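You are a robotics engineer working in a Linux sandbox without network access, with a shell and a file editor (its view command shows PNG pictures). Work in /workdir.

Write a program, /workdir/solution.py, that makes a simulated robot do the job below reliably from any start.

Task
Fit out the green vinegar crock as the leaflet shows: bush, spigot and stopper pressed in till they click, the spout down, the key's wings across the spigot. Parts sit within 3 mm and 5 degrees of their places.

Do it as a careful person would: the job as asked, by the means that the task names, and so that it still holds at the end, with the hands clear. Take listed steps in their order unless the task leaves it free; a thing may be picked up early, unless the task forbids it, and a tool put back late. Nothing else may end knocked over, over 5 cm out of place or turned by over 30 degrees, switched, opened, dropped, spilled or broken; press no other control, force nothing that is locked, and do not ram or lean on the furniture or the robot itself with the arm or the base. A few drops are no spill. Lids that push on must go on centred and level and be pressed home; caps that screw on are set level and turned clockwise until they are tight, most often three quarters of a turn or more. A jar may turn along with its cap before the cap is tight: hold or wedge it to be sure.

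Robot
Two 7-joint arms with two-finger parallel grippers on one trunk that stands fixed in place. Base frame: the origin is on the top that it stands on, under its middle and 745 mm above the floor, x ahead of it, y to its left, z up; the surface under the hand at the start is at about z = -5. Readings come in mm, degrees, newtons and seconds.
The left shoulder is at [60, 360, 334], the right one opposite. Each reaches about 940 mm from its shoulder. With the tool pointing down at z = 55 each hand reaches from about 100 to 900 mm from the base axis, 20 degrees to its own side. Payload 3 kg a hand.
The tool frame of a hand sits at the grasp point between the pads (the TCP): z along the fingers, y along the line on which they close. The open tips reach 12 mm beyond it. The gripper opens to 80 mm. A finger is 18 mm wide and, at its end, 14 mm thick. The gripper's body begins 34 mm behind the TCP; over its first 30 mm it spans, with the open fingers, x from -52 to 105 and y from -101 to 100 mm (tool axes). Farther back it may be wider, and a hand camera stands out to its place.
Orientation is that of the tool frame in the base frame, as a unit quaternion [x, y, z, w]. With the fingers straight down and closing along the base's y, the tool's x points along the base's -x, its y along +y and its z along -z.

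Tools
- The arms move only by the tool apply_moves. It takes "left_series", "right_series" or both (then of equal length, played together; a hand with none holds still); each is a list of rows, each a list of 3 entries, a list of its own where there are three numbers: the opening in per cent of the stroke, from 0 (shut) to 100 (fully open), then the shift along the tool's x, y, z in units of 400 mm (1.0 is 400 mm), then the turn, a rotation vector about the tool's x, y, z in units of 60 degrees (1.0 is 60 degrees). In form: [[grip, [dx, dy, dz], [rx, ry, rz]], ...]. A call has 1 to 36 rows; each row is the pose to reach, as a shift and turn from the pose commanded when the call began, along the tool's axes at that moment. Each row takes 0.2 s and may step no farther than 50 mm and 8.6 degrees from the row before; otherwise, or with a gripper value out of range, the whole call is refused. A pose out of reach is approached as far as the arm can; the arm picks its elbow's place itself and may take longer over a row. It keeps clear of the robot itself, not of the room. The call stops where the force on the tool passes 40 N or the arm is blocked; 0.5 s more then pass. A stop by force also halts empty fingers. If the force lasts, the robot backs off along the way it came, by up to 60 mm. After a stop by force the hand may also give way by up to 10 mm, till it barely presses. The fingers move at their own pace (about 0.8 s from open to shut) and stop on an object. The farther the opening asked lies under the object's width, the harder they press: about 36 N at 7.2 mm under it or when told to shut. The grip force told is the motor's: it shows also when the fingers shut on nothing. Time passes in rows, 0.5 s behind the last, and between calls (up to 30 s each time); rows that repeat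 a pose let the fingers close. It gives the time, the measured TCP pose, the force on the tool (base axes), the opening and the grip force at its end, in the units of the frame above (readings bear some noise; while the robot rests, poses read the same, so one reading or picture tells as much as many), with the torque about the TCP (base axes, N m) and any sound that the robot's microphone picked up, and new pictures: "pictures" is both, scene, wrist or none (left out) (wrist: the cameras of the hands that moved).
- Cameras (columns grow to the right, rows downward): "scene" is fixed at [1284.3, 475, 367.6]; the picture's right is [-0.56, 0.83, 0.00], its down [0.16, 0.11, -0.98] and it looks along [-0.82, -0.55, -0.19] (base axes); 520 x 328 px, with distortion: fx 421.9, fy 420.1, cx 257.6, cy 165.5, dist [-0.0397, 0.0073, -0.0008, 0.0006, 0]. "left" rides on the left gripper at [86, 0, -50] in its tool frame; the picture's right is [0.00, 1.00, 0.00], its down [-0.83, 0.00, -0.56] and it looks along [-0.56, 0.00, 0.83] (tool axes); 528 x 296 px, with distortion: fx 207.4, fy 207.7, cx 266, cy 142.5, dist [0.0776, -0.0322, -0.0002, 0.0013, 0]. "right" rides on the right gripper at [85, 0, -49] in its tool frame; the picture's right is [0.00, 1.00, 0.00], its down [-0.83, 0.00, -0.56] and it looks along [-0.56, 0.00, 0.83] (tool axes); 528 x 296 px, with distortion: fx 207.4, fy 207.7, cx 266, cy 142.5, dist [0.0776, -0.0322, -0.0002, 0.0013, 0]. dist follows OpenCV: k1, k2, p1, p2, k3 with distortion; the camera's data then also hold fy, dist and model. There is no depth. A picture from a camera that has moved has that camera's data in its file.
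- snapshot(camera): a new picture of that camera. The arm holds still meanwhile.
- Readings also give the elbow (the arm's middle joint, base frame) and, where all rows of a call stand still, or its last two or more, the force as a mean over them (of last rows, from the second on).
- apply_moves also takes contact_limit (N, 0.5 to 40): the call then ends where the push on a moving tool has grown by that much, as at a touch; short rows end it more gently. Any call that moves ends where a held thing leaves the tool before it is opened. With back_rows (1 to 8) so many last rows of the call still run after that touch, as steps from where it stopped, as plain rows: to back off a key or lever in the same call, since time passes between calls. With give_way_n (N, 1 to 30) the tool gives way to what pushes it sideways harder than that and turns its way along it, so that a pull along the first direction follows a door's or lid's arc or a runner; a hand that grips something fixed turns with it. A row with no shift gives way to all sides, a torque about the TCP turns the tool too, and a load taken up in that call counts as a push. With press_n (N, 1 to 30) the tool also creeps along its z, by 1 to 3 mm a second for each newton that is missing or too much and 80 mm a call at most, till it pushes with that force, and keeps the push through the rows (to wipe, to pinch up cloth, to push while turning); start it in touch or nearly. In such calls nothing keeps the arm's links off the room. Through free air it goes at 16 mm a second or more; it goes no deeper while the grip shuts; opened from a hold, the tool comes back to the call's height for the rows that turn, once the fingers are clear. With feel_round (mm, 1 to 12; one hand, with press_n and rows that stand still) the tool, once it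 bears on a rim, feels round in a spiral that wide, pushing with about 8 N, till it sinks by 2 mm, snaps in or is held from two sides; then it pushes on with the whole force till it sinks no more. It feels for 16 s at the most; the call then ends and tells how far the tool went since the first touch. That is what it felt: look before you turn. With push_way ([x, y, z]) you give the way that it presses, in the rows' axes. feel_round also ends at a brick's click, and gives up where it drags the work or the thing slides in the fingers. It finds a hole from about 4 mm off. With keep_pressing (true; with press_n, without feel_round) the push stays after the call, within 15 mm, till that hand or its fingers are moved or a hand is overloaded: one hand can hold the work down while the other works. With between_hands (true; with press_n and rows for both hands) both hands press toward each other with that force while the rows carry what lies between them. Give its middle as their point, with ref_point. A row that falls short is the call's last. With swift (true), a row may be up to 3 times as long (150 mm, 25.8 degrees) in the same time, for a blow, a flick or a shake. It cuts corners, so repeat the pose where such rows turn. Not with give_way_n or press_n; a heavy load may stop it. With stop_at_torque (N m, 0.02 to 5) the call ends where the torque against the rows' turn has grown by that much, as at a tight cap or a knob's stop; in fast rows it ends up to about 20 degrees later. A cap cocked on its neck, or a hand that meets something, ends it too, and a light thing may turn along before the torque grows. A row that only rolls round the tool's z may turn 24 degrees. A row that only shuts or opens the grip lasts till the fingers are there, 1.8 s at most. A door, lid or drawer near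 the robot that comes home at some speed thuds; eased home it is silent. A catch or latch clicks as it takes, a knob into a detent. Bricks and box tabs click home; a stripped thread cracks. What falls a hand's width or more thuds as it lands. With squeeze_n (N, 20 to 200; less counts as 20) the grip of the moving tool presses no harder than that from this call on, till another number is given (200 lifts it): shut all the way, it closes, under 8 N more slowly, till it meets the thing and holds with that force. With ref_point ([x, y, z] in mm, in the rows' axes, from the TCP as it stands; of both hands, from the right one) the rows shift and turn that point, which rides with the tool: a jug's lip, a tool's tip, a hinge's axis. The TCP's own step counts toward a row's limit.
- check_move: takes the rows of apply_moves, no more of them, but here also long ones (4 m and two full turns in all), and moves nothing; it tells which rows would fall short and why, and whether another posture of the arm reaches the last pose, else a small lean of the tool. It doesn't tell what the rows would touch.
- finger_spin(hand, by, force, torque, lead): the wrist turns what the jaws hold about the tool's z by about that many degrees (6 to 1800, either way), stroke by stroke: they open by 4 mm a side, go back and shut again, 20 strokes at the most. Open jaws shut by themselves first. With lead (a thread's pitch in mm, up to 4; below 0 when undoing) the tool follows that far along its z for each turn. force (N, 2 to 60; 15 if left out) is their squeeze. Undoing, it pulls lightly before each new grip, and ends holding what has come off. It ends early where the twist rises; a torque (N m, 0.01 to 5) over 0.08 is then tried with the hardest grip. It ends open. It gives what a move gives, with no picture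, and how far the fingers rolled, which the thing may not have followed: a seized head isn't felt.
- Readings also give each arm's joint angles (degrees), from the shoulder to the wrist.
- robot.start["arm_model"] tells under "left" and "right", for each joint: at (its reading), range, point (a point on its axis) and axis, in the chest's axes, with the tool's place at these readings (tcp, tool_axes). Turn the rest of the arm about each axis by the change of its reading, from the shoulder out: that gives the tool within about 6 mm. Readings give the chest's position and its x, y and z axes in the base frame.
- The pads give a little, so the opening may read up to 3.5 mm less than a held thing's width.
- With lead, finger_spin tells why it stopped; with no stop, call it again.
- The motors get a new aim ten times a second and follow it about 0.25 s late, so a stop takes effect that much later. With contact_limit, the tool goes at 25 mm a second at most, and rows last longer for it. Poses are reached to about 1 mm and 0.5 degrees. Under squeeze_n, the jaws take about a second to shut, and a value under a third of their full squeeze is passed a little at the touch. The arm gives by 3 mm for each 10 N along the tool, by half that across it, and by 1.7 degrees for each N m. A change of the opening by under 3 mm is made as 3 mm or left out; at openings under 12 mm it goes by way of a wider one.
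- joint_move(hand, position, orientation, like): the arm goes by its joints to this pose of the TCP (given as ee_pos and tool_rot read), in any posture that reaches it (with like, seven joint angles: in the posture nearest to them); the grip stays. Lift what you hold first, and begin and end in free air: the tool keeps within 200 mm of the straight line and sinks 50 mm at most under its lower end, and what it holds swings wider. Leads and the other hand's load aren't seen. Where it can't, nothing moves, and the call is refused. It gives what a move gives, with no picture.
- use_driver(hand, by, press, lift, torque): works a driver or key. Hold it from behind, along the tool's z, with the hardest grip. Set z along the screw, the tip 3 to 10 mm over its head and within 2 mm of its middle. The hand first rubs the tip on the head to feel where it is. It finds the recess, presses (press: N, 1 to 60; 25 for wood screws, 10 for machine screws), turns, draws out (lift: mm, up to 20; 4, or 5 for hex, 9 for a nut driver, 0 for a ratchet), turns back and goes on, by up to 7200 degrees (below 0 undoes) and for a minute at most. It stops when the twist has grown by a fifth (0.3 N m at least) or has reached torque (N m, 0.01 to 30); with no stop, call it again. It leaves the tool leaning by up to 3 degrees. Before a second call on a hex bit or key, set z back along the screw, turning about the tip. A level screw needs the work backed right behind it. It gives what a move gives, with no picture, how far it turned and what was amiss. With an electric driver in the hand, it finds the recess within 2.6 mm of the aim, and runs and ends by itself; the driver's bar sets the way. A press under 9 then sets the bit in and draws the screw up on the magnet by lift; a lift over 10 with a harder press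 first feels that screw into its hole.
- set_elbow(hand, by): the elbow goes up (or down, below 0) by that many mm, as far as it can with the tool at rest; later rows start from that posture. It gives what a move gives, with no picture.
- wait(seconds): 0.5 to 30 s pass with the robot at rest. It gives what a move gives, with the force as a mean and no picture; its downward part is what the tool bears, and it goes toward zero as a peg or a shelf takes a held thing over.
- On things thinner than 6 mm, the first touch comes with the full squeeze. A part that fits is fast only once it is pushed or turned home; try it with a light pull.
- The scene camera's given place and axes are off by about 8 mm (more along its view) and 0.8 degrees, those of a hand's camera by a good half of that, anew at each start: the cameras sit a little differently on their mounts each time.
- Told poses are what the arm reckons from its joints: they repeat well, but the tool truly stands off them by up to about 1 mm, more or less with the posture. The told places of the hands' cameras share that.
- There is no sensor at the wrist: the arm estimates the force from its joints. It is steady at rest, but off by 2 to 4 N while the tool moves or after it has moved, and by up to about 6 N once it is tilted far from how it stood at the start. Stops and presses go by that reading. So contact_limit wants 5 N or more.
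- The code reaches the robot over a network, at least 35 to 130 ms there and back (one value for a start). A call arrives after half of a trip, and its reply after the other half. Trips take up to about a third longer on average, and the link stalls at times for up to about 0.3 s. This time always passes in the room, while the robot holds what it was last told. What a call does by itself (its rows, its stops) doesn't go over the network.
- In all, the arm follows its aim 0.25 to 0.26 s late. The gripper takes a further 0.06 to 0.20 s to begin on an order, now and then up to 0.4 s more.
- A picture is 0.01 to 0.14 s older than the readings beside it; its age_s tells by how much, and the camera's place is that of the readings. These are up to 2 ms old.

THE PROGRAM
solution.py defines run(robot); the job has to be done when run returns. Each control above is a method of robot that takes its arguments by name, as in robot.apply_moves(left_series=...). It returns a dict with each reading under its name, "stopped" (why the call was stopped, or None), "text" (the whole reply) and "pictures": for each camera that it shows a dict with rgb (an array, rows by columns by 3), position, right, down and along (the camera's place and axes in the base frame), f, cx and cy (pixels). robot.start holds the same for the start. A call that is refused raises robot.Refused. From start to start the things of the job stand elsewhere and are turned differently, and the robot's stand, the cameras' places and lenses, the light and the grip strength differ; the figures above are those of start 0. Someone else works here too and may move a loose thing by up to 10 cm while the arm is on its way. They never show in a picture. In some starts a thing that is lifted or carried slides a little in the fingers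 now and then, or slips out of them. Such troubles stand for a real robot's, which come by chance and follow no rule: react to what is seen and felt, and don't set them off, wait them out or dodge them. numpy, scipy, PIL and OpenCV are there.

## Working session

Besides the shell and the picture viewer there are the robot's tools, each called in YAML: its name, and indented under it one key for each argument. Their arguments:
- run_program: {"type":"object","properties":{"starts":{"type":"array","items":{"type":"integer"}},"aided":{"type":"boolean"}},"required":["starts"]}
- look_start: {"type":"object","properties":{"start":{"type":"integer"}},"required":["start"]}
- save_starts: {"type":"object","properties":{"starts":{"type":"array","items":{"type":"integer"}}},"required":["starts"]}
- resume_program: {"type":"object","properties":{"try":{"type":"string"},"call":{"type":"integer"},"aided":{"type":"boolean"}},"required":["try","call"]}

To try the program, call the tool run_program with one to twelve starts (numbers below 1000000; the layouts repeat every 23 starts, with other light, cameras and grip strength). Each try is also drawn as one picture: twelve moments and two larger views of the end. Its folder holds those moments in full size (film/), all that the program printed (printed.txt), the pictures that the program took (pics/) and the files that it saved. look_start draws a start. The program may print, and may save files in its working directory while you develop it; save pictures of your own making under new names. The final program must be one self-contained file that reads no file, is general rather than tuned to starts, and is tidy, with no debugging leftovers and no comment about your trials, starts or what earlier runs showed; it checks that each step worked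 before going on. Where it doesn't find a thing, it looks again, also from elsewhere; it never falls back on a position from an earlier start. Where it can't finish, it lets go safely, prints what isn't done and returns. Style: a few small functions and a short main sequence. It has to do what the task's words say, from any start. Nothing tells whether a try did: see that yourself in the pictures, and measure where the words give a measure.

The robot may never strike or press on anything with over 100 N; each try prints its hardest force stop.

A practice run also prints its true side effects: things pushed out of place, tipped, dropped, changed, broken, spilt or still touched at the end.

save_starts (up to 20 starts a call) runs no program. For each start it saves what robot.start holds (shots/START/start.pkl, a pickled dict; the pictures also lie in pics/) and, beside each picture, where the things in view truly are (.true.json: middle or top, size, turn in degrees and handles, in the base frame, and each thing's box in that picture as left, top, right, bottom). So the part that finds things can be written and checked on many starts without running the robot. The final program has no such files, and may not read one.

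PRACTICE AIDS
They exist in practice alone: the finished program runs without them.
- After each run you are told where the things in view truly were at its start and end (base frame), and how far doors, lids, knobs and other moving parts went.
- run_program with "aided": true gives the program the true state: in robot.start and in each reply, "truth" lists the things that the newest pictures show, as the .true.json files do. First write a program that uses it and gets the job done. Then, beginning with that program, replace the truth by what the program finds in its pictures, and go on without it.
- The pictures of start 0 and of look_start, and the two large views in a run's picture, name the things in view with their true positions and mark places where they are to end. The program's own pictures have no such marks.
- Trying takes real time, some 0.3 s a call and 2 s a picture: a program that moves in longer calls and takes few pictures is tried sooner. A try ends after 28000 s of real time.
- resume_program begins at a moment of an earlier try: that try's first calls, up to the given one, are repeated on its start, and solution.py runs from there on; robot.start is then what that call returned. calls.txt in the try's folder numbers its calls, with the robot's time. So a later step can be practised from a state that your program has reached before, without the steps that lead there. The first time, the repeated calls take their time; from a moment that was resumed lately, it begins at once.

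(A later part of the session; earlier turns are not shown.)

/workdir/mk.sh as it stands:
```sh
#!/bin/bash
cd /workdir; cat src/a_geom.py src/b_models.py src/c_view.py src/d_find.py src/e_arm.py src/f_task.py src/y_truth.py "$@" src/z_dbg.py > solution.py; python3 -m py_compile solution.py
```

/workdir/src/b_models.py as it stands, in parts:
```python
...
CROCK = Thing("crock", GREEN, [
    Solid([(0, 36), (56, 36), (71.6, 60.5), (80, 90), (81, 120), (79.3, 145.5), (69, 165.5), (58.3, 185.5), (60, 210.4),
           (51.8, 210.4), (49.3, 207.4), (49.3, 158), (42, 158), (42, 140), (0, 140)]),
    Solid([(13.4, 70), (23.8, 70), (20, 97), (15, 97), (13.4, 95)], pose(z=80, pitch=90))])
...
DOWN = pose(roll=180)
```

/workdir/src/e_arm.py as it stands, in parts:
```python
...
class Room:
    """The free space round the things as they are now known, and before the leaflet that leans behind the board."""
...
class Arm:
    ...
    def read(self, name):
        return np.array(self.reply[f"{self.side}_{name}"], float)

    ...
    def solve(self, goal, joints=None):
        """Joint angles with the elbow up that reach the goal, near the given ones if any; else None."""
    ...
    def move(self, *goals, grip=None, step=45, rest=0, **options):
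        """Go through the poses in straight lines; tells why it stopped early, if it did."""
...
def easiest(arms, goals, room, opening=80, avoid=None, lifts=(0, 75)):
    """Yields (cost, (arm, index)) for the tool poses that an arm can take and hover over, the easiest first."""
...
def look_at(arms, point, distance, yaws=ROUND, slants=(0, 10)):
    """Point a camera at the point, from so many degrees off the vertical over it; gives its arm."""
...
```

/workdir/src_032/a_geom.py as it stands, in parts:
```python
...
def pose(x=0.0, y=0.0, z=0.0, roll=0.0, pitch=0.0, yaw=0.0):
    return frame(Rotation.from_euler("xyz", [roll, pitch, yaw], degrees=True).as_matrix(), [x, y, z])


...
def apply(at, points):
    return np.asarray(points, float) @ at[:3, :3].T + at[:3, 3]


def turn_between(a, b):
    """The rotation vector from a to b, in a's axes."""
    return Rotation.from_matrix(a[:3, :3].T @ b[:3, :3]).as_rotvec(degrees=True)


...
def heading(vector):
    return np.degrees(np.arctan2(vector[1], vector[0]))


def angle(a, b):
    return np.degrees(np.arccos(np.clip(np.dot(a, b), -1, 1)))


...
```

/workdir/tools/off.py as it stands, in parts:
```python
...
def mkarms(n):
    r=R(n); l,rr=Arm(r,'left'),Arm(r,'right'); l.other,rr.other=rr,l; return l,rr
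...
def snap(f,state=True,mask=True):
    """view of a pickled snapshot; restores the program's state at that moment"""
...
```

```bash
cd /workdir && cat > /tmp/l6.py <<'E'
import glob,re,numpy as np
for f in sorted(glob.glob('runs/0[123]*/log.txt')):
    L=open(f).read().split('\n')
    rows=[]
    for l in L:
        m=re.match(r"(\d+) apply_moves (\w+) (\{.*?\}) t=\S+ p=(\[.*?\]) F=(\[.*?\]) w=([\d.]+)/([\d.]+)",l)
        if m: rows.append((int(m[1]),m[2],m[3],np.array(eval(m[4])),np.array(eval(m[5])),float(m[6]),float(m[7])))
    out=[]
    for i,r in enumerate(rows):
        if 'squeeze' in r[2] and 7<r[5]<14 and r[3][2]>180:
            seq=[r]
            for q in rows[i+1:]:
                if q[1]!=r[1]: continue
                seq.append(q)
                if q[5]>20: break
            dF=max([np.linalg.norm(b[4]-a[4]) for a,b in zip(seq[1:-1],seq[2:-1]) if b[0]==a[0]+1 and b[4][2]>a[4][2]-1]+[0])
            out.append(f"{r[0]}:w{r[5]}/{r[6]:.0f} dF{dF:.0f} open{seq[-1][5]-seq[-2][5] if len(seq)>1 else 0:.1f}")
    if out: print(f[5:-8],' | '.join(out))
E
python3 /tmp/l6.py
```

```text
010_start3 35:w11.7/41 dF0 open0.0
011_start3 35:w11.7/41 dF0 open16.1
017_start0 42:w11.4/36 dF5 open16.0 | 92:w11.4/36 dF7 open16.0
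017_start3 42:w11.2/41 dF8 open15.8 | 94:w11.7/41 dF12 open15.9
021_start0 42:w11.4/36 dF6 open16.0 | 93:w11.4/36 dF8 open16.0 | 145:w11.7/37 dF8 open15.9
021_start5 43:w10.9/42 dF6 open16.0 | 97:w11.2/41 dF6 open16.0
022_start10 44:w11.2/43 dF5 open16.0 | 92:w10.5/43 dF6 open15.9 | 148:w11.1/43 dF0 open0.0
022_start12 43:w11.1/28 dF6 open16.2 | 95:w11.7/28 dF6 open15.9
022_start2 54:w11.2/34 dF6 open16.0 | 111:w11.6/35 dF7 open16.0
022_start4 43:w11.3/33 dF6 open16.0 | 94:w11.2/33 dF6 open16.0 | 172:w10.8/33 dF5 open15.9
022_start5 41:w11.0/41 dF9 open16.0 | 93:w11.0/41 dF6 open16.0 | 173:w11.0/42 dF12 open15.9
022_start6 42:w11.2/41 dF7 open16.0
022_start9 42:w11.7/27 dF7 open15.6 | 96:w11.6/27 dF7 open15.9
023_start0 52:w11.2/36 dF5 open16.0 | 109:w11.4/35 dF7 open15.9 | 216:w10.9/36 dF7 open16.0
023_start1 67:w11.2/31 dF6 open16.0 | 125:w12.0/31 dF9 open16.0 | 181:w11.6/31 dF8 open16.0
023_start10 52:w11.2/43 dF5 open16.0 | 112:w10.9/43 dF5 open16.0 | 207:w9.4/43 dF4 open15.9
023_start12 52:w11.4/28 dF6 open15.9
023_start5 50:w10.9/41 dF6 open16.0 | 111:w10.9/41 dF6 open16.0 | 203:w10.7/41 dF5 open15.9
023_start9 51:w11.6/27 dF6 open16.0 | 111:w11.6/27 dF6 open16.0 | 170:w11.7/27 dF6 open16.0
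026_start13 72:w11.2/37 dF8 open16.0 | 204:w10.9/37 dF7 open16.0 | 340:w10.9/37 dF6 open14.9
026_start14 92:w11.2/44 dF7 open16.0 | 202:w10.7/44 dF5 open16.1
032_start25 76:w11.4/37 dF6 open16.0 | 141:w11.6/37 dF9 open15.8 | 234:w11.0/37 dF5 open16.0
032_start27 52:w10.8/43 dF6 open16.0 | 121:w11.2/43 dF6 open16.0 | 190:w11.2/43 dF6 open16.0 | 306:w10.8/42 dF6 open16.0
032_start29 51:w11.0/34 dF6 open16.0 | 112:w11.4/34 dF6 open15.8
032_start30 49:w11.3/31 dF6 open16.0 | 137:w11.3/31 dF5 open15.6 | 210:w11.7/31 dF5 open16.0 | 309:w10.9/31 dF6 open16.0 | 369:w10.9/31 dF6 open16.0
032_start31 48:w11.0/34 dF6 open15.9 | 107:w11.4/35 dF5 open16.0 | 216:w11.0/34 dF7 open16.0
032_start34 49:w11.3/39 dF6 open16.0 | 119:w11.0/39 dF7 open16.0 | 176:w11.3/39 dF5 open16.0
032_start38 49:w11.2/34 dF5 open16.0 | 107:w10.8/34 dF7 open16.0
032_start39 49:w11.2/27 dF6 open16.0 | 111:w11.2/27 dF6 open16.0 | 210:w11.2/27 dF6 open16.0
032_start40 52:w11.2/44 dF5 open16.0 | 107:w11.2/44 dF5 open15.8 | 205:w9.9/44 dF4 open15.9
032_start42 49:w10.9/39 dF5 open16.0 | 121:w11.6/38 dF5 open16.0 | 185:w11.6/38 dF5 open15.6 | 247:w10.5/38 dF7 open16.0
036_start42 114:w10.9/38 dF31 open14.6
```

```bash
cd /workdir && grep -E "^(13[3-9]|14[0-9]|15[0-2]) " runs/036_start42/calls.txt | tr '\n' ';'; cat > /tmp/probe.py <<'E'

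def run(robot):
    arms = left, right = Arm(robot, "left"), Arm(robot, "right")
    left.other, right.other = right, left
    a=left; base=a.tool
    def st(label): print(label, a.read('gripper_width'), a.read('wrist_force'), a.read('wrist_torque'), (inv(base)@a.tool)[:3,3].round(1))
    st('start'); print(base.round(2))
    for k in range(6):
        a.move(grip=27,rest=25); st('wait')
    a.move(grip=35,rest=5); st('open 35')
    a.move(grip=0,rest=5,squeeze_n=200); st('shut'); a.move(grip=27,rest=4); st('open')
    for name,d in dict(yaw=pose(yaw=4),roll=pose(roll=3),pitch=pose(pitch=5),x=pose(x=2),z=pose(z=6)).items():
        t=a.tool
        a.move(t@d,rest=3); st(name+'+'); a.move(t@inv(d),rest=3); st(name+'-'); a.move(t,rest=2)
        a.move(grip=33,rest=4); st(' open'); a.move(grip=27,rest=4)
E
./mk.sh /tmp/probe.py
```

```text
133 206.7 s apply_moves;134 208.2 s apply_moves;135 210.7 s apply_moves;136 212.5 s apply_moves;137 214.0 s apply_moves;138 215.8 s apply_moves;139 218.2 s apply_moves;140 220.0 s apply_moves;141 222.3 s apply_moves;142 223.9 s apply_moves;143 225.7 s apply_moves;144 227.1 s apply_moves;145 227.2 s check_move;146 231.4 s apply_moves;147 232.4 s apply_moves;148 232.5 s check_move;149 237.9 s apply_moves;150 239.1 s joint_move;151 269.2 s check_move;152 276.0 s apply_moves;
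```

resume_program:
  try: "036_start42"
  call: 133

```text
start 42: the program ran to its end; ended at 283 s after 34 calls; force stops 1, the hardest at 40 N; side effects: crock bush is still touched; picture: runs/037_start42/film.png
truly, at the start (base frame, mm): spigot key middle [671.0, 126.0, 28.0], turned -138.0 degrees; round wooden grate middle [106.0, -225.0, 32.0], turned -48.0 degrees; stoneware lid middle [681.0, 248.0, 26.0], turned 40.0 degrees; filling cup middle [199.0, -264.0, 38.0], turned 178.0 degrees; cork bush middle [338.0, -185.0, 28.0], turned 41.0 degrees; boxwood spigot middle [653.0, 79.0, 35.0], turned 41.0 degrees; knobbed stopper middle [482.0, 149.0, 24.0], turned -101.0 degrees; leaflet middle [384.0, 425.0, 126.0], turned 34.0 degrees; stoneware crock middle [411.0, 35.0, 111.0], turned 41.0 degrees; crock parts board middle [451.0, -10.0, 16.0], turned 41.0 degrees
truly, at the end (base frame, mm): spigot key middle [671.0, 126.0, 28.0], turned -138.0 degrees; round wooden grate middle [106.0, -225.0, 32.0], turned -48.0 degrees; stoneware lid middle [681.0, 248.0, 26.0], turned 40.0 degrees; filling cup middle [198.0, -264.0, 38.0], turned 178.0 degrees; cork bush middle [471.0, -31.0, 86.0], turned 41.0 degrees; boxwood spigot middle [653.0, 79.0, 35.0], turned 41.0 degrees; knobbed stopper middle [482.0, 149.0, 24.0], turned -101.0 degrees; crock parts board middle [451.0, -10.0, 16.0], turned 41.0 degrees; stoneware crock middle [411.0, 40.0, 111.0], turned 41.0 degrees; brown carton back bottom flap middle [523.0, 21.0, -215.0], turned to 0.0 degrees (shut 90.0, open 0.0); brown carton front bottom flap middle [410.0, -78.0, -224.0], turned to 0.0 degrees (shut 90.0, open 0.0); brown carton left bottom flap middle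 [381.0, -98.0, -218.0], turned to 0.0 degrees (shut 90.0, open 0.0); brown carton right bottom flap middle [547.0, 47.0, -222.0], turned to -0.0 degrees (shut 90.0, open 0.0); leaflet middle [384.0, 425.0, 126.0], turned 34.0 degrees
truly, parts that move: brown carton left bottom flap turns from 90 (shut) to 0 (open) degrees: 0 at the start, 0 to 0 on the way, 0 at the end; brown carton front bottom flap turns from 90 (shut) to 0 (open) degrees: 0 at the start, 0 to 0 on the way, 0 at the end; brown carton back bottom flap turns from 90 (shut) to 0 (open) degrees: 0 at the start, 0 to 0 on the way, 0 at the end; brown carton right bottom flap turns from 90 (shut) to 0 (open) degrees: -0 at the start, -0 to -0 on the way, -0 at the end
start 25.8 [ 0.  -8.8 -1.5] [-0.04  0.11 -0.08] [ 0.  0. -0.]
[[ -0.94   0.33  -0.01 423.6 ]
 [  0.33   0.94  -0.02  93.4 ]
 [  0.    -0.02  -1.   208.1 ]
 [  0.     0.     0.     1.  ]]
wait 25.8 [ 0.  -8.8 -1.7] [-0.03  0.08 -0.09] [ 0.   0.1 -0. ]
wait 25.8 [ 0.1 -8.6 -1.8] [-0.03  0.07 -0.11] [-0.1  0.1 -0. ]
wait 25.8 [ 0.2 -8.5 -1.6] [-0.03  0.07 -0.11] [-0.   0.2 -0. ]
wait 27.2 [ 1.2 -0.7 -1.6] [ 0.07 -0.12 -0.11] [0.3 3.  0.2]
wait 27.2 [ 1.3 -0.6 -1.9] [ 0.06 -0.12 -0.11] [0.3 3.  0.2]
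wait 27.2 [ 1.3 -0.6 -1.9] [ 0.06 -0.1  -0.11] [0.3 3.  0.2]
open 35 35.0 [ 1.6 -0.7 -1.7] [ 0.08 -0.08 -0.11] [0.3 3.  0.2]
shut 10.9 [ 0.9  1.9 -0.8] [ 0.03 -0.11 -0.09] [0.6 3.6 0.2]
open 25.8 [-0.2 -9.1 -1.5] [ 0.21  0.23 -0.12] [-0.2 -0.3 -0.1]
yaw+ 26.2 [ 2.2 -8.1 -3.4] [0.04 0.28 1.13] [-0.1  0.4 -0. ]
yaw- 25.8 [-0.8 -7.3 -2.8] [ 0.    0.   -0.68] [ 0.3 -1.2  0. ]
 open 32.0 [-1.4 -7.2 -2.6] [0.16 0.07 0.03] [ 0.1 -5.4  0. ]
roll+ 26.2 [-0.8 -5.7  0.6] [ 0.71 -0.05 -0.42] [-0.7  0.1 -0.4]
roll- 26.2 [-1.7 -5.4  0.3] [ 0.04  0.   -0.33] [ 0.4 -2.5  0.3]
 open 33.0 [ 1.8  0.6 -0.4] [0.05 0.   0.01] [ 0.2 -1.4  0.3]
pitch+ 26.9 [ 1.3  0.  -0.2] [-0.05 -0.08 -0.2 ] [ 0.2 -1.6 -0.1]
pitch- 26.9 [ 1.4 -0.5 -0.1] [ 0.19 -0.05 -0.11] [ 0.4 -1.4  0.2]
 open 33.0 [ 2.3 -0.5 -1.4] [0.21 0.26 0.07] [-0.1 -1.7  0.5]
x+ 26.9 [ 3.  -0.9 -2.2] [ 0.33  0.24 -0.02] [ 2.2 -1.4  0.6]
x- 26.9 [ 2.8 -1.4 -0.9] [ 0.21  0.21 -0.13] [-1.9 -2.2  1. ]
 open 33.0 [ 1.6 -1.6 -1.7] [ 0.25  0.03 -0.11] [-0.9 -1.3  0.6]
z+ 26.9 [ 1.9 -1.5 -1.1] [0.21 0.01 0.04] [-0.  -1.4  6.5]
z- 26.9 [ 1.8 -0.7 -3.7] [ 0.01  0.04 -0.24] [-0.3 -1.6 -5.2]
 open 33.0 [ 1.9 -0.7 -2.4] [ 0.   -0.03  0.06] [-1.7 -1.1  0.8]
```

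```bash
cd /workdir && cat > /tmp/probe.py <<'E'

def run(robot):
    arms = left, right = Arm(robot, "left"), Arm(robot, "right")
    left.other, right.other = right, left
    a=left
    def free(w):
        t0=a.reply['t']
        for k in range(30):
            if a.read('gripper_width')>w-0.55: break
            a.move(grip=w,rest=15)
        return a.reply['t']-t0
    free(27); a.move(grip=27,rest=3)
    C=pose(405.4,47.4,6,yaw=-49)
    for lean,sq in ((0,60),(15,60),(30,60),(0,20)):
        out=[]
        for side in np.arange(112,128.1,0.5):
            g=C@pose(yaw=side)@pose(54.5,0,202,yaw=90)@pose(pitch=lean)@DOWN
            a.move(g,grip=22,rest=2,step=5)
            a.move(grip=0,rest=4,squeeze_n=sq); w=float(a.read('gripper_width'))
            a.move(pose(z=-3)@a.tool,rest=1)
            a.move(grip=w+12,rest=4); t=free(w+12)
            if t: out.append(f'{side}:w{w}:{t:.0f}s')
        print(lean,sq,out)
E
./mk.sh /tmp/probe.py
```

```text
(no output)
```

resume_program:
  try: "036_start42"
  call: 133

```text
start 42: the program ran to its end; ended at 1071 s after 535 calls; force stops 0; side effects: crock bush is still touched; picture: runs/038_start42/film.png
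truly, at the start (base frame, mm): spigot key middle [671.0, 126.0, 28.0], turned -138.0 degrees; round wooden grate middle [106.0, -225.0, 32.0], turned -48.0 degrees; stoneware lid middle [681.0, 248.0, 26.0], turned 40.0 degrees; filling cup middle [199.0, -264.0, 38.0], turned 178.0 degrees; cork bush middle [338.0, -185.0, 28.0], turned 41.0 degrees; boxwood spigot middle [653.0, 79.0, 35.0], turned 41.0 degrees; knobbed stopper middle [482.0, 149.0, 24.0], turned -101.0 degrees; leaflet middle [384.0, 425.0, 126.0], turned 34.0 degrees; stoneware crock middle [411.0, 35.0, 111.0], turned 41.0 degrees; crock parts board middle [451.0, -10.0, 16.0], turned 41.0 degrees
truly, at the end (base frame, mm): spigot key middle [671.0, 122.0, 28.0], turned -138.0 degrees; round wooden grate middle [107.0, -229.0, 32.0], turned -48.0 degrees; stoneware lid middle [681.0, 244.0, 26.0], turned 40.0 degrees; filling cup middle [199.0, -267.0, 38.0], turned 179.0 degrees; cork bush middle [471.0, -31.0, 86.0], turned 39.0 degrees; boxwood spigot middle [653.0, 75.0, 35.0], turned 41.0 degrees; knobbed stopper middle [482.0, 145.0, 24.0], turned -101.0 degrees; crock parts board middle [451.0, -14.0, 16.0], turned 41.0 degrees; stoneware crock middle [406.0, 42.0, 111.0], turned 41.0 degrees; brown carton back bottom flap middle [523.0, 21.0, -215.0], turned to 0.0 degrees (shut 90.0, open 0.0); brown carton front bottom flap middle [410.0, -78.0, -224.0], turned to 0.0 degrees (shut 90.0, open 0.0); brown carton left bottom flap middle [381.0, -98.0, -218.0], turned to 0.0 degrees (shut 90.0, open 0.0); brown carton right bottom flap middle [547.0, 47.0, -222.0], turned to -0.0 degrees (shut 90.0, open 0.0); leaflet middle [384.0, 425.0, 126.0], turned 34.0 degrees
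truly, parts that move: brown carton back bottom flap turns from 90 (shut) to 0 (open) degrees: 0 at the start, 0 to 0 on the way, 0 at the end; brown carton front bottom flap turns from 90 (shut) to 0 (open) degrees: 0 at the start, 0 to 0 on the way, 0 at the end; brown carton left bottom flap turns from 90 (shut) to 0 (open) degrees: 0 at the start, 0 to 0 on the way, 0 at the end; brown carton right bottom flap turns from 90 (shut) to 0 (open) degrees: -0 at the start, -0 to -0 on the way, -0 at the end
0 60 []
15 60 []
30 60 []
0 20 []
```

```bash
cd /workdir && sed -n '45,75p' runs/038_start42/log.txt | sed -E "s/apply_moves //; s/ t=[0-9.]+//; s/ \{\}//; s/ q=[^]]*\]//" | cut -c1-100; cat > /tmp/probe.py <<'E'

def run(robot):
    arms = left, right = Arm(robot, "left"), Arm(robot, "right")
    left.other, right.other = right, left
    a=left
    def free(w):
        t0=a.reply['t']
        for k in range(30):
            if a.read('gripper_width')>w-0.55: break
            a.move(grip=w,rest=15)
        return a.reply['t']-t0
    free(27); a.move(grip=27,rest=3); base=a.tool
    def trial(g,sq):
        a.move(g,grip=22,rest=2,step=5); a.move(g,rest=1)
        a.move(grip=0,rest=4,squeeze_n=sq); w=float(a.read('gripper_width')); d=(inv(base)@a.tool)[:3,3]
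        a.move(grip=w+8,rest=4); t=free(w+8)
        return f"{d[0]:.1f},{d[2]:.1f}:{w}"+(f" LOCK{t:.0f}s" if t else "")
    print('same',[trial(base,s) for s in (200,60,20,20,60)])
    print('x',[trial(base@pose(x=x),60) for x in np.arange(-3,3.1,0.5)])
    print('z',[trial(base@pose(z=z),60) for z in (-6,-4,-2,-1,0,1,2,4,6)])
    print('lean',[trial(base@pose(pitch=p),60) for p in (-30,-15,-7,0,7,15,30)])
E
./mk.sh /tmp/probe.py
```

```text
45 left {'squeeze_n': 60} p=[426.4, 98.5, 205.5] F=[1.5, 7.3, 0.2] w=11.2/38.3 stops so far: 1, the 
46 left p=[426.6, 98.8, 205.3] F=[-0.4, 9.1, 9.2] w=11.2/38.0 stops so far: 1, the hardest at 40 N
47 left p=[426.5, 98.8, 205.3] F=[1.2, 0.6, -1.5] w=23.1/0.0 stops so far: 1, the hardest at 40 N
48 left p=[424.9, 95.8, 205.2] F=[2.5, 1.3, -1.4] w=23.1/0.0 stops so far: 1, the hardest at 40 N
49 left {'squeeze_n': 60} p=[425.4, 97.7, 205.6] F=[2.0, 9.1, 1.7] w=11.2/38.0 stops so far: 1, the 
50 left p=[426.5, 98.1, 205.1] F=[2.2, 12.8, 8.3] w=11.2/38.4 stops so far: 1, the hardest at 40 N
51 left p=[426.8, 98.6, 204.8] F=[2.2, 2.0, -0.3] w=23.1/0.1 stops so far: 1, the hardest at 40 N
52 left p=[424.1, 96.1, 205.5] F=[1.9, 0.7, -1.2] w=23.1/0.1 stops so far: 1, the hardest at 40 N
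53 left {'squeeze_n': 60} p=[424.7, 97.6, 206.0] F=[3.6, 5.2, -0.2] w=10.9/38.0 stops so far: 1, the
54 left p=[425.4, 97.4, 205.9] F=[3.2, 10.0, 8.3] w=10.9/37.6 stops so far: 1, the hardest at 40 N
55 left p=[426.7, 98.7, 204.9] F=[1.2, -0.2, -1.3] w=22.8/0.0 stops so far: 1, the hardest at 40 N
56 left p=[421.5, 95.5, 205.3] F=[3.1, -0.9, -1.7] w=22.8/0.1 stops so far: 1, the hardest at 40 N
57 left {'squeeze_n': 60} p=[423.2, 97.4, 206.2] F=[4.8, 6.4, 1.1] w=10.5/37.8 stops so far: 1, the 
58 left p=[424.0, 97.9, 206.1] F=[4.9, 9.7, 8.5] w=10.5/37.7 stops so far: 1, the hardest at 40 N
59 left p=[425.5, 98.8, 205.3] F=[2.3, 0.2, -1.1] w=22.1/0.1 stops so far: 1, the hardest at 40 N
60 left p=[421.3, 95.1, 205.1] F=[1.7, 2.8, -1.3] w=22.1/0.5 stops so far: 1, the hardest at 40 N
61 left {'squeeze_n': 60} p=[423.2, 97.5, 205.4] F=[5.1, 8.4, -1.9] w=11.2/37.6 stops so far: 1, the
62 left p=[423.5, 97.7, 205.2] F=[5.4, 12.5, 5.6] w=10.9/37.6 stops so far: 1, the hardest at 40 N
63 left p=[424.4, 99.4, 204.3] F=[1.1, 0.5, -2.1] w=23.1/0.0 stops so far: 1, the hardest at 40 N
64 left p=[420.5, 94.9, 205.4] F=[0.5, 4.9, -0.9] w=23.5/1.4 stops so far: 1, the hardest at 40 N
65 left {'squeeze_n': 60} p=[422.1, 96.6, 206.4] F=[4.4, 9.8, 0.9] w=10.9/38.3 stops so far: 1, the 
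66 left p=[423.0, 97.2, 205.9] F=[4.5, 13.0, 6.6] w=10.9/37.4 stops so far: 1, the hardest at 40 N
67 left p=[424.3, 99.5, 204.4] F=[1.8, -0.1, -0.8] w=22.4/0.0 left hand out of reach, approached as 
68 left p=[420.0, 94.7, 206.2] F=[1.7, 3.6, -1.0] w=22.8/1.3 stops so far: 1, the hardest at 40 N
69 left {'squeeze_n': 60} p=[421.6, 96.9, 207.6] F=[4.4, 12.6, 0.4] w=9.9/38.1 stops so far: 1, the 
70 left p=[422.6, 97.4, 206.9] F=[5.4, 15.9, 5.9] w=9.9/37.6 stops so far: 1, the hardest at 40 N
71 left p=[423.4, 99.8, 205.7] F=[2.1, 2.5, -2.1] w=22.1/0.1 stops so far: 1, the hardest at 40 N
72 left p=[419.6, 94.7, 205.1] F=[4.7, 8.8, 0.1] w=23.1/3.5 stops so far: 1, the hardest at 40 N
73 left {'squeeze_n': 60} p=[420.6, 96.0, 206.0] F=[4.8, 10.9, -0.4] w=10.5/37.7 stops so far: 1, th
74 left p=[421.8, 96.7, 205.1] F=[4.1, 15.3, 7.8] w=10.2/37.9 stops so far: 1, the hardest at 40 N
75 left p=[423.0, 100.4, 203.4] F=[0.2, 0.3, -1.9] w=22.1/0.1 left hand out of reach, approached as 
```

resume_program:
  try: "036_start42"
  call: 133

```text
start 42: the program ran to its end; ended at 514 s after 163 calls; force stops 0; side effects: crock bush is still touched; picture: runs/039_start42/film.png
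truly, at the start (base frame, mm): spigot key middle [671.0, 126.0, 28.0], turned -138.0 degrees; round wooden grate middle [106.0, -225.0, 32.0], turned -48.0 degrees; stoneware lid middle [681.0, 248.0, 26.0], turned 40.0 degrees; filling cup middle [199.0, -264.0, 38.0], turned 178.0 degrees; cork bush middle [338.0, -185.0, 28.0], turned 41.0 degrees; boxwood spigot middle [653.0, 79.0, 35.0], turned 41.0 degrees; knobbed stopper middle [482.0, 149.0, 24.0], turned -101.0 degrees; leaflet middle [384.0, 425.0, 126.0], turned 34.0 degrees; stoneware crock middle [411.0, 35.0, 111.0], turned 41.0 degrees; crock parts board middle [451.0, -10.0, 16.0], turned 41.0 degrees
truly, at the end (base frame, mm): spigot key middle [671.0, 126.0, 28.0], turned -138.0 degrees; round wooden grate middle [106.0, -225.0, 32.0], turned -48.0 degrees; stoneware lid middle [681.0, 248.0, 26.0], turned 40.0 degrees; filling cup middle [198.0, -264.0, 38.0], turned 178.0 degrees; cork bush middle [470.0, -32.0, 86.0], turned 42.0 degrees; boxwood spigot middle [652.0, 79.0, 35.0], turned 41.0 degrees; knobbed stopper middle [482.0, 149.0, 24.0], turned -101.0 degrees; crock parts board middle [451.0, -10.0, 16.0], turned 41.0 degrees; stoneware crock middle [415.0, 40.0, 111.0], turned 37.0 degrees; brown carton back bottom flap middle [523.0, 21.0, -215.0], turned to 0.0 degrees (shut 90.0, open 0.0); brown carton front bottom flap middle [410.0, -78.0, -224.0], turned to 0.0 degrees (shut 90.0, open 0.0); brown carton left bottom flap middle [381.0, -98.0, -218.0], turned to 0.0 degrees (shut 90.0, open 0.0); brown carton right bottom flap middle [547.0, 47.0, -222.0], turned to -0.0 degrees (shut 90.0, open 0.0); leaflet middle [384.0, 425.0, 126.0], turned 34.0 degrees
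truly, parts that move: brown carton back bottom flap turns from 90 (shut) to 0 (open) degrees: 0 at the start, 0 to 0 on the way, 0 at the end; brown carton front bottom flap turns from 90 (shut) to 0 (open) degrees: 0 at the start, 0 to 0 on the way, 0 at the end; brown carton left bottom flap turns from 90 (shut) to 0 (open) degrees: 0 at the start, 0 to 0 on the way, 0 at the end; brown carton right bottom flap turns from 90 (shut) to 0 (open) degrees: -0 at the start, -0 to -0 on the way, -0 at the end
same ['0.0,-0.0:11.2 LOCK14s', '-0.4,0.4:11.2', '0.2,-0.4:11.2', '-0.3,0.1:11.6', '0.5,0.1:11.2']
x ['-2.9,-0.6:12.2', '-3.1,1.0:12.2', '-1.9,0.1:11.9', '-1.1,0.9:11.6', '-1.7,0.1:11.6 LOCK58s', '-1.0,0.3:11.6', '0.5,0.9:11.2', '-0.3,-0.1:11.2', '0.8,0.3:10.9', '1.2,-0.5:10.9', '1.4,-0.1:10.5', '1.3,-0.1:10.5', '2.7,-0.3:10.2']
z ['0.0,-5.4:10.2', '-1.3,-4.2:10.2', '-0.7,-2.0:9.9', '-0.7,-0.9:9.9', '-0.6,-0.1:9.5', '0.5,0.8:9.5', '-0.7,2.0:9.5', '-0.9,3.9:9.5', '-0.2,6.2:9.9']
lean ['-1.1,-1.5:10.5', '-0.6,-1.2:10.5', '-0.7,0.5:9.9', '-1.8,-1.2:9.9', '-0.3,0.1:9.9', '-0.9,-0.8:9.9', '-0.6,-0.3:9.5']
```

```bash
cd /workdir && sed -n '22,32p' runs/032_start42/log.txt | grep -v snapshot | sed -E "s/apply_moves //; s/ t=[0-9.]+//; s/ \{\}//; s/F=[^]]*\]//" | cut -c1-130; sed -n '92,108p' runs/036_start42/log.txt | grep -v snapshot | sed -E "s/apply_moves //; s/ t=[0-9.]+//; s/ \{\}//; s/F=[^]]*\]//" | cut -c1-130; cat > /tmp/l7.py <<'E'
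__name__='x'
exec(open('/tmp/mock.py').read())
v=snap('036_start42:24'); arms=l,r=mkarms(19)
l.reply=r.reply=v.last
front = heading(CROCK.at[:3, 0]) + np.array([-30, 0, 30]); point=apply(CROCK.at, [30, 0, 180])
goals = [pose(*point, pitch=slant, yaw=yaw) @ pose(z=200, pitch=-34) @ DOWN @ pose(-86, 0, 50) for yaw in front for slant in (30,40)]
for c,(a,i) in easiest(arms,goals,Room(),lifts=[0]): print(round(c),a.side,i,a.solve(goals[i]).round())
print(l.read('joint angles'))
def cf(s,w):
    for g in w[::3]: print(g[:3,3].round(), round(heading(g[:3,1])), round(angle(g[:3,2],[0,0,-1])), turn_between(s.tool,g).round())
    return True
Arm.can_follow=cf
look_at(arms, point, 200, yaws=front, slants=(30, 40))
E
OMP_NUM_THREADS=1 python3 /tmp/l7.py
```

```text
# travel right 1 30 (0, 0, 0, 0, 0, 0, 0)
17 right p=[440.5, -576.6, 430.9]  w=79.9/0.1 q=[-5, -24, -21, 127, -9, 76, -22] 
18 joint_move right {'hand': 'right', 'position': [439.83, -576.02, 430.0], 'like': [-34.25, -22.31, 3.99, 127.4, 1.56, 74.85, -30
# travel left 1 30 (0, 0, 0, 0, 0, 0, 0)
19 left p=[657.1, 172.4, 284.0]  w=79.9/0.0 q=[10, 27, 3, 87, 15, 85, 39] 
# travel left 1 30 (0, 0, 0, 0, 0, 0, 0)
21 left p=[533.4, 55.7, 300.6]  w=79.9/0.1 q=[10, 7, 22, 114, 2, 63, -80] 
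22 left p=[440.7, 12.9, 303.1]  w=79.9/0.0 q=[15, -6, 27, 130, 1, 51, -157] 
23 left p=[430.9, -15.4, 303.4]  w=79.9/0.0 q=[16, -4, 29, 128, 0, 52, -153] 
78 right p=[440.1, -576.3, 429.4]  w=79.9/0.1 q=[-34, -22, 3, 127, 2, 75, -31] 
79 check_move left every row is in reach
# travel left 1 0 1.3 (130, (0, 0, 0, 0, 0, 0, 0))
80 left p=[657.9, 173.0, 283.5]  w=79.9/0.0 q=[-8, 29, 26, 87, 5, 83, 45] 
82 check_move left every row is in reach
# travel left 1 0 1.3 (130, (0, 0, 0, 0, 0, 0, 0))
83 left p=[439.1, 576.4, 429.8]  w=79.9/0.1 q=[-35, -22, 4, 128, 2, 75, -31] 
84 check_move right every row is in reach
# travel right 1 0 1.3 (130, (0, 0, 0, 0, 0, 0, 0))
85 right p=[427.1, 2.4, 302.1]  w=79.9/0.0 q=[6, -3, 39, 125, -2, 59, -54] 
86 right p=[427.2, 2.1, 304.1]  w=79.9/0.1 q=[6, -3, 39, 125, -2, 60, -54] 
87 right p=[398.1, -3.7, 303.7]  w=79.9/0.0 q=[7, -8, 39, 130, 2, 59, -56] 
89 right p=[457.0, 7.4, 304.6]  w=79.9/0.0 q=[6, 2, 38, 120, -5, 60, -54] 
91 right p=[426.6, 1.7, 303.7]  w=79.9/0.0 q=[6, -3, 39, 125, -2, 60, -54] 
27 left 4 [  42.   -6.    1.  130.   -2.   51. -155.]
28 left 5 [  40.    2.    1.  119.    2.   64. -159.]
29 right 0 [ 39.  -2.   6. 125.  -4.  59. -54.]
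30 right 2 [ 39.  -2.   6. 125.  -4.  57. -83.]
30 right 1 [ 35.  -7.   6. 132.   7.  52. -64.]
30 right 4 [  39.   -2.    6.  125.   -4.   55. -113.]
30 right 3 [ 34.  -2.   6. 126.   7.  56. -95.]
30 left 2 [  42.   -5.    1.  130.    1.   51. -186.]
31 right 5 [  35.    3.    6.  120.    6.   61. -123.]
31 left 3 [  43.    3.    1.  118.   -1.   64. -185.]
[ 9.9 26.8  3.1 87.  15.  84.4 39.3]
[656. 172. 283.] 120 24 [0. 0. 0.]
[639. 149. 287.] 97 21 [-2. -3. 24.]
[619. 127. 290.] 73 18 [-5. -5. 48.]
[599. 106. 293.] 49 15 [-8. -7. 72.]
[577.  87. 296.] 24 12 [-13.  -7.  96.]
[553.  70. 299.] -1 9 [-18.  -7. 120.]
[529.  54. 301.] -26 6 [-25.  -5. 144.]
[504.  40. 302.] -51 3 [-32.  -1. 168.]
[477.  28. 303.] -75 1 [  34.   -4. -161.]
[450.  17. 304.] -101 3 [  32.   -9. -136.]
```

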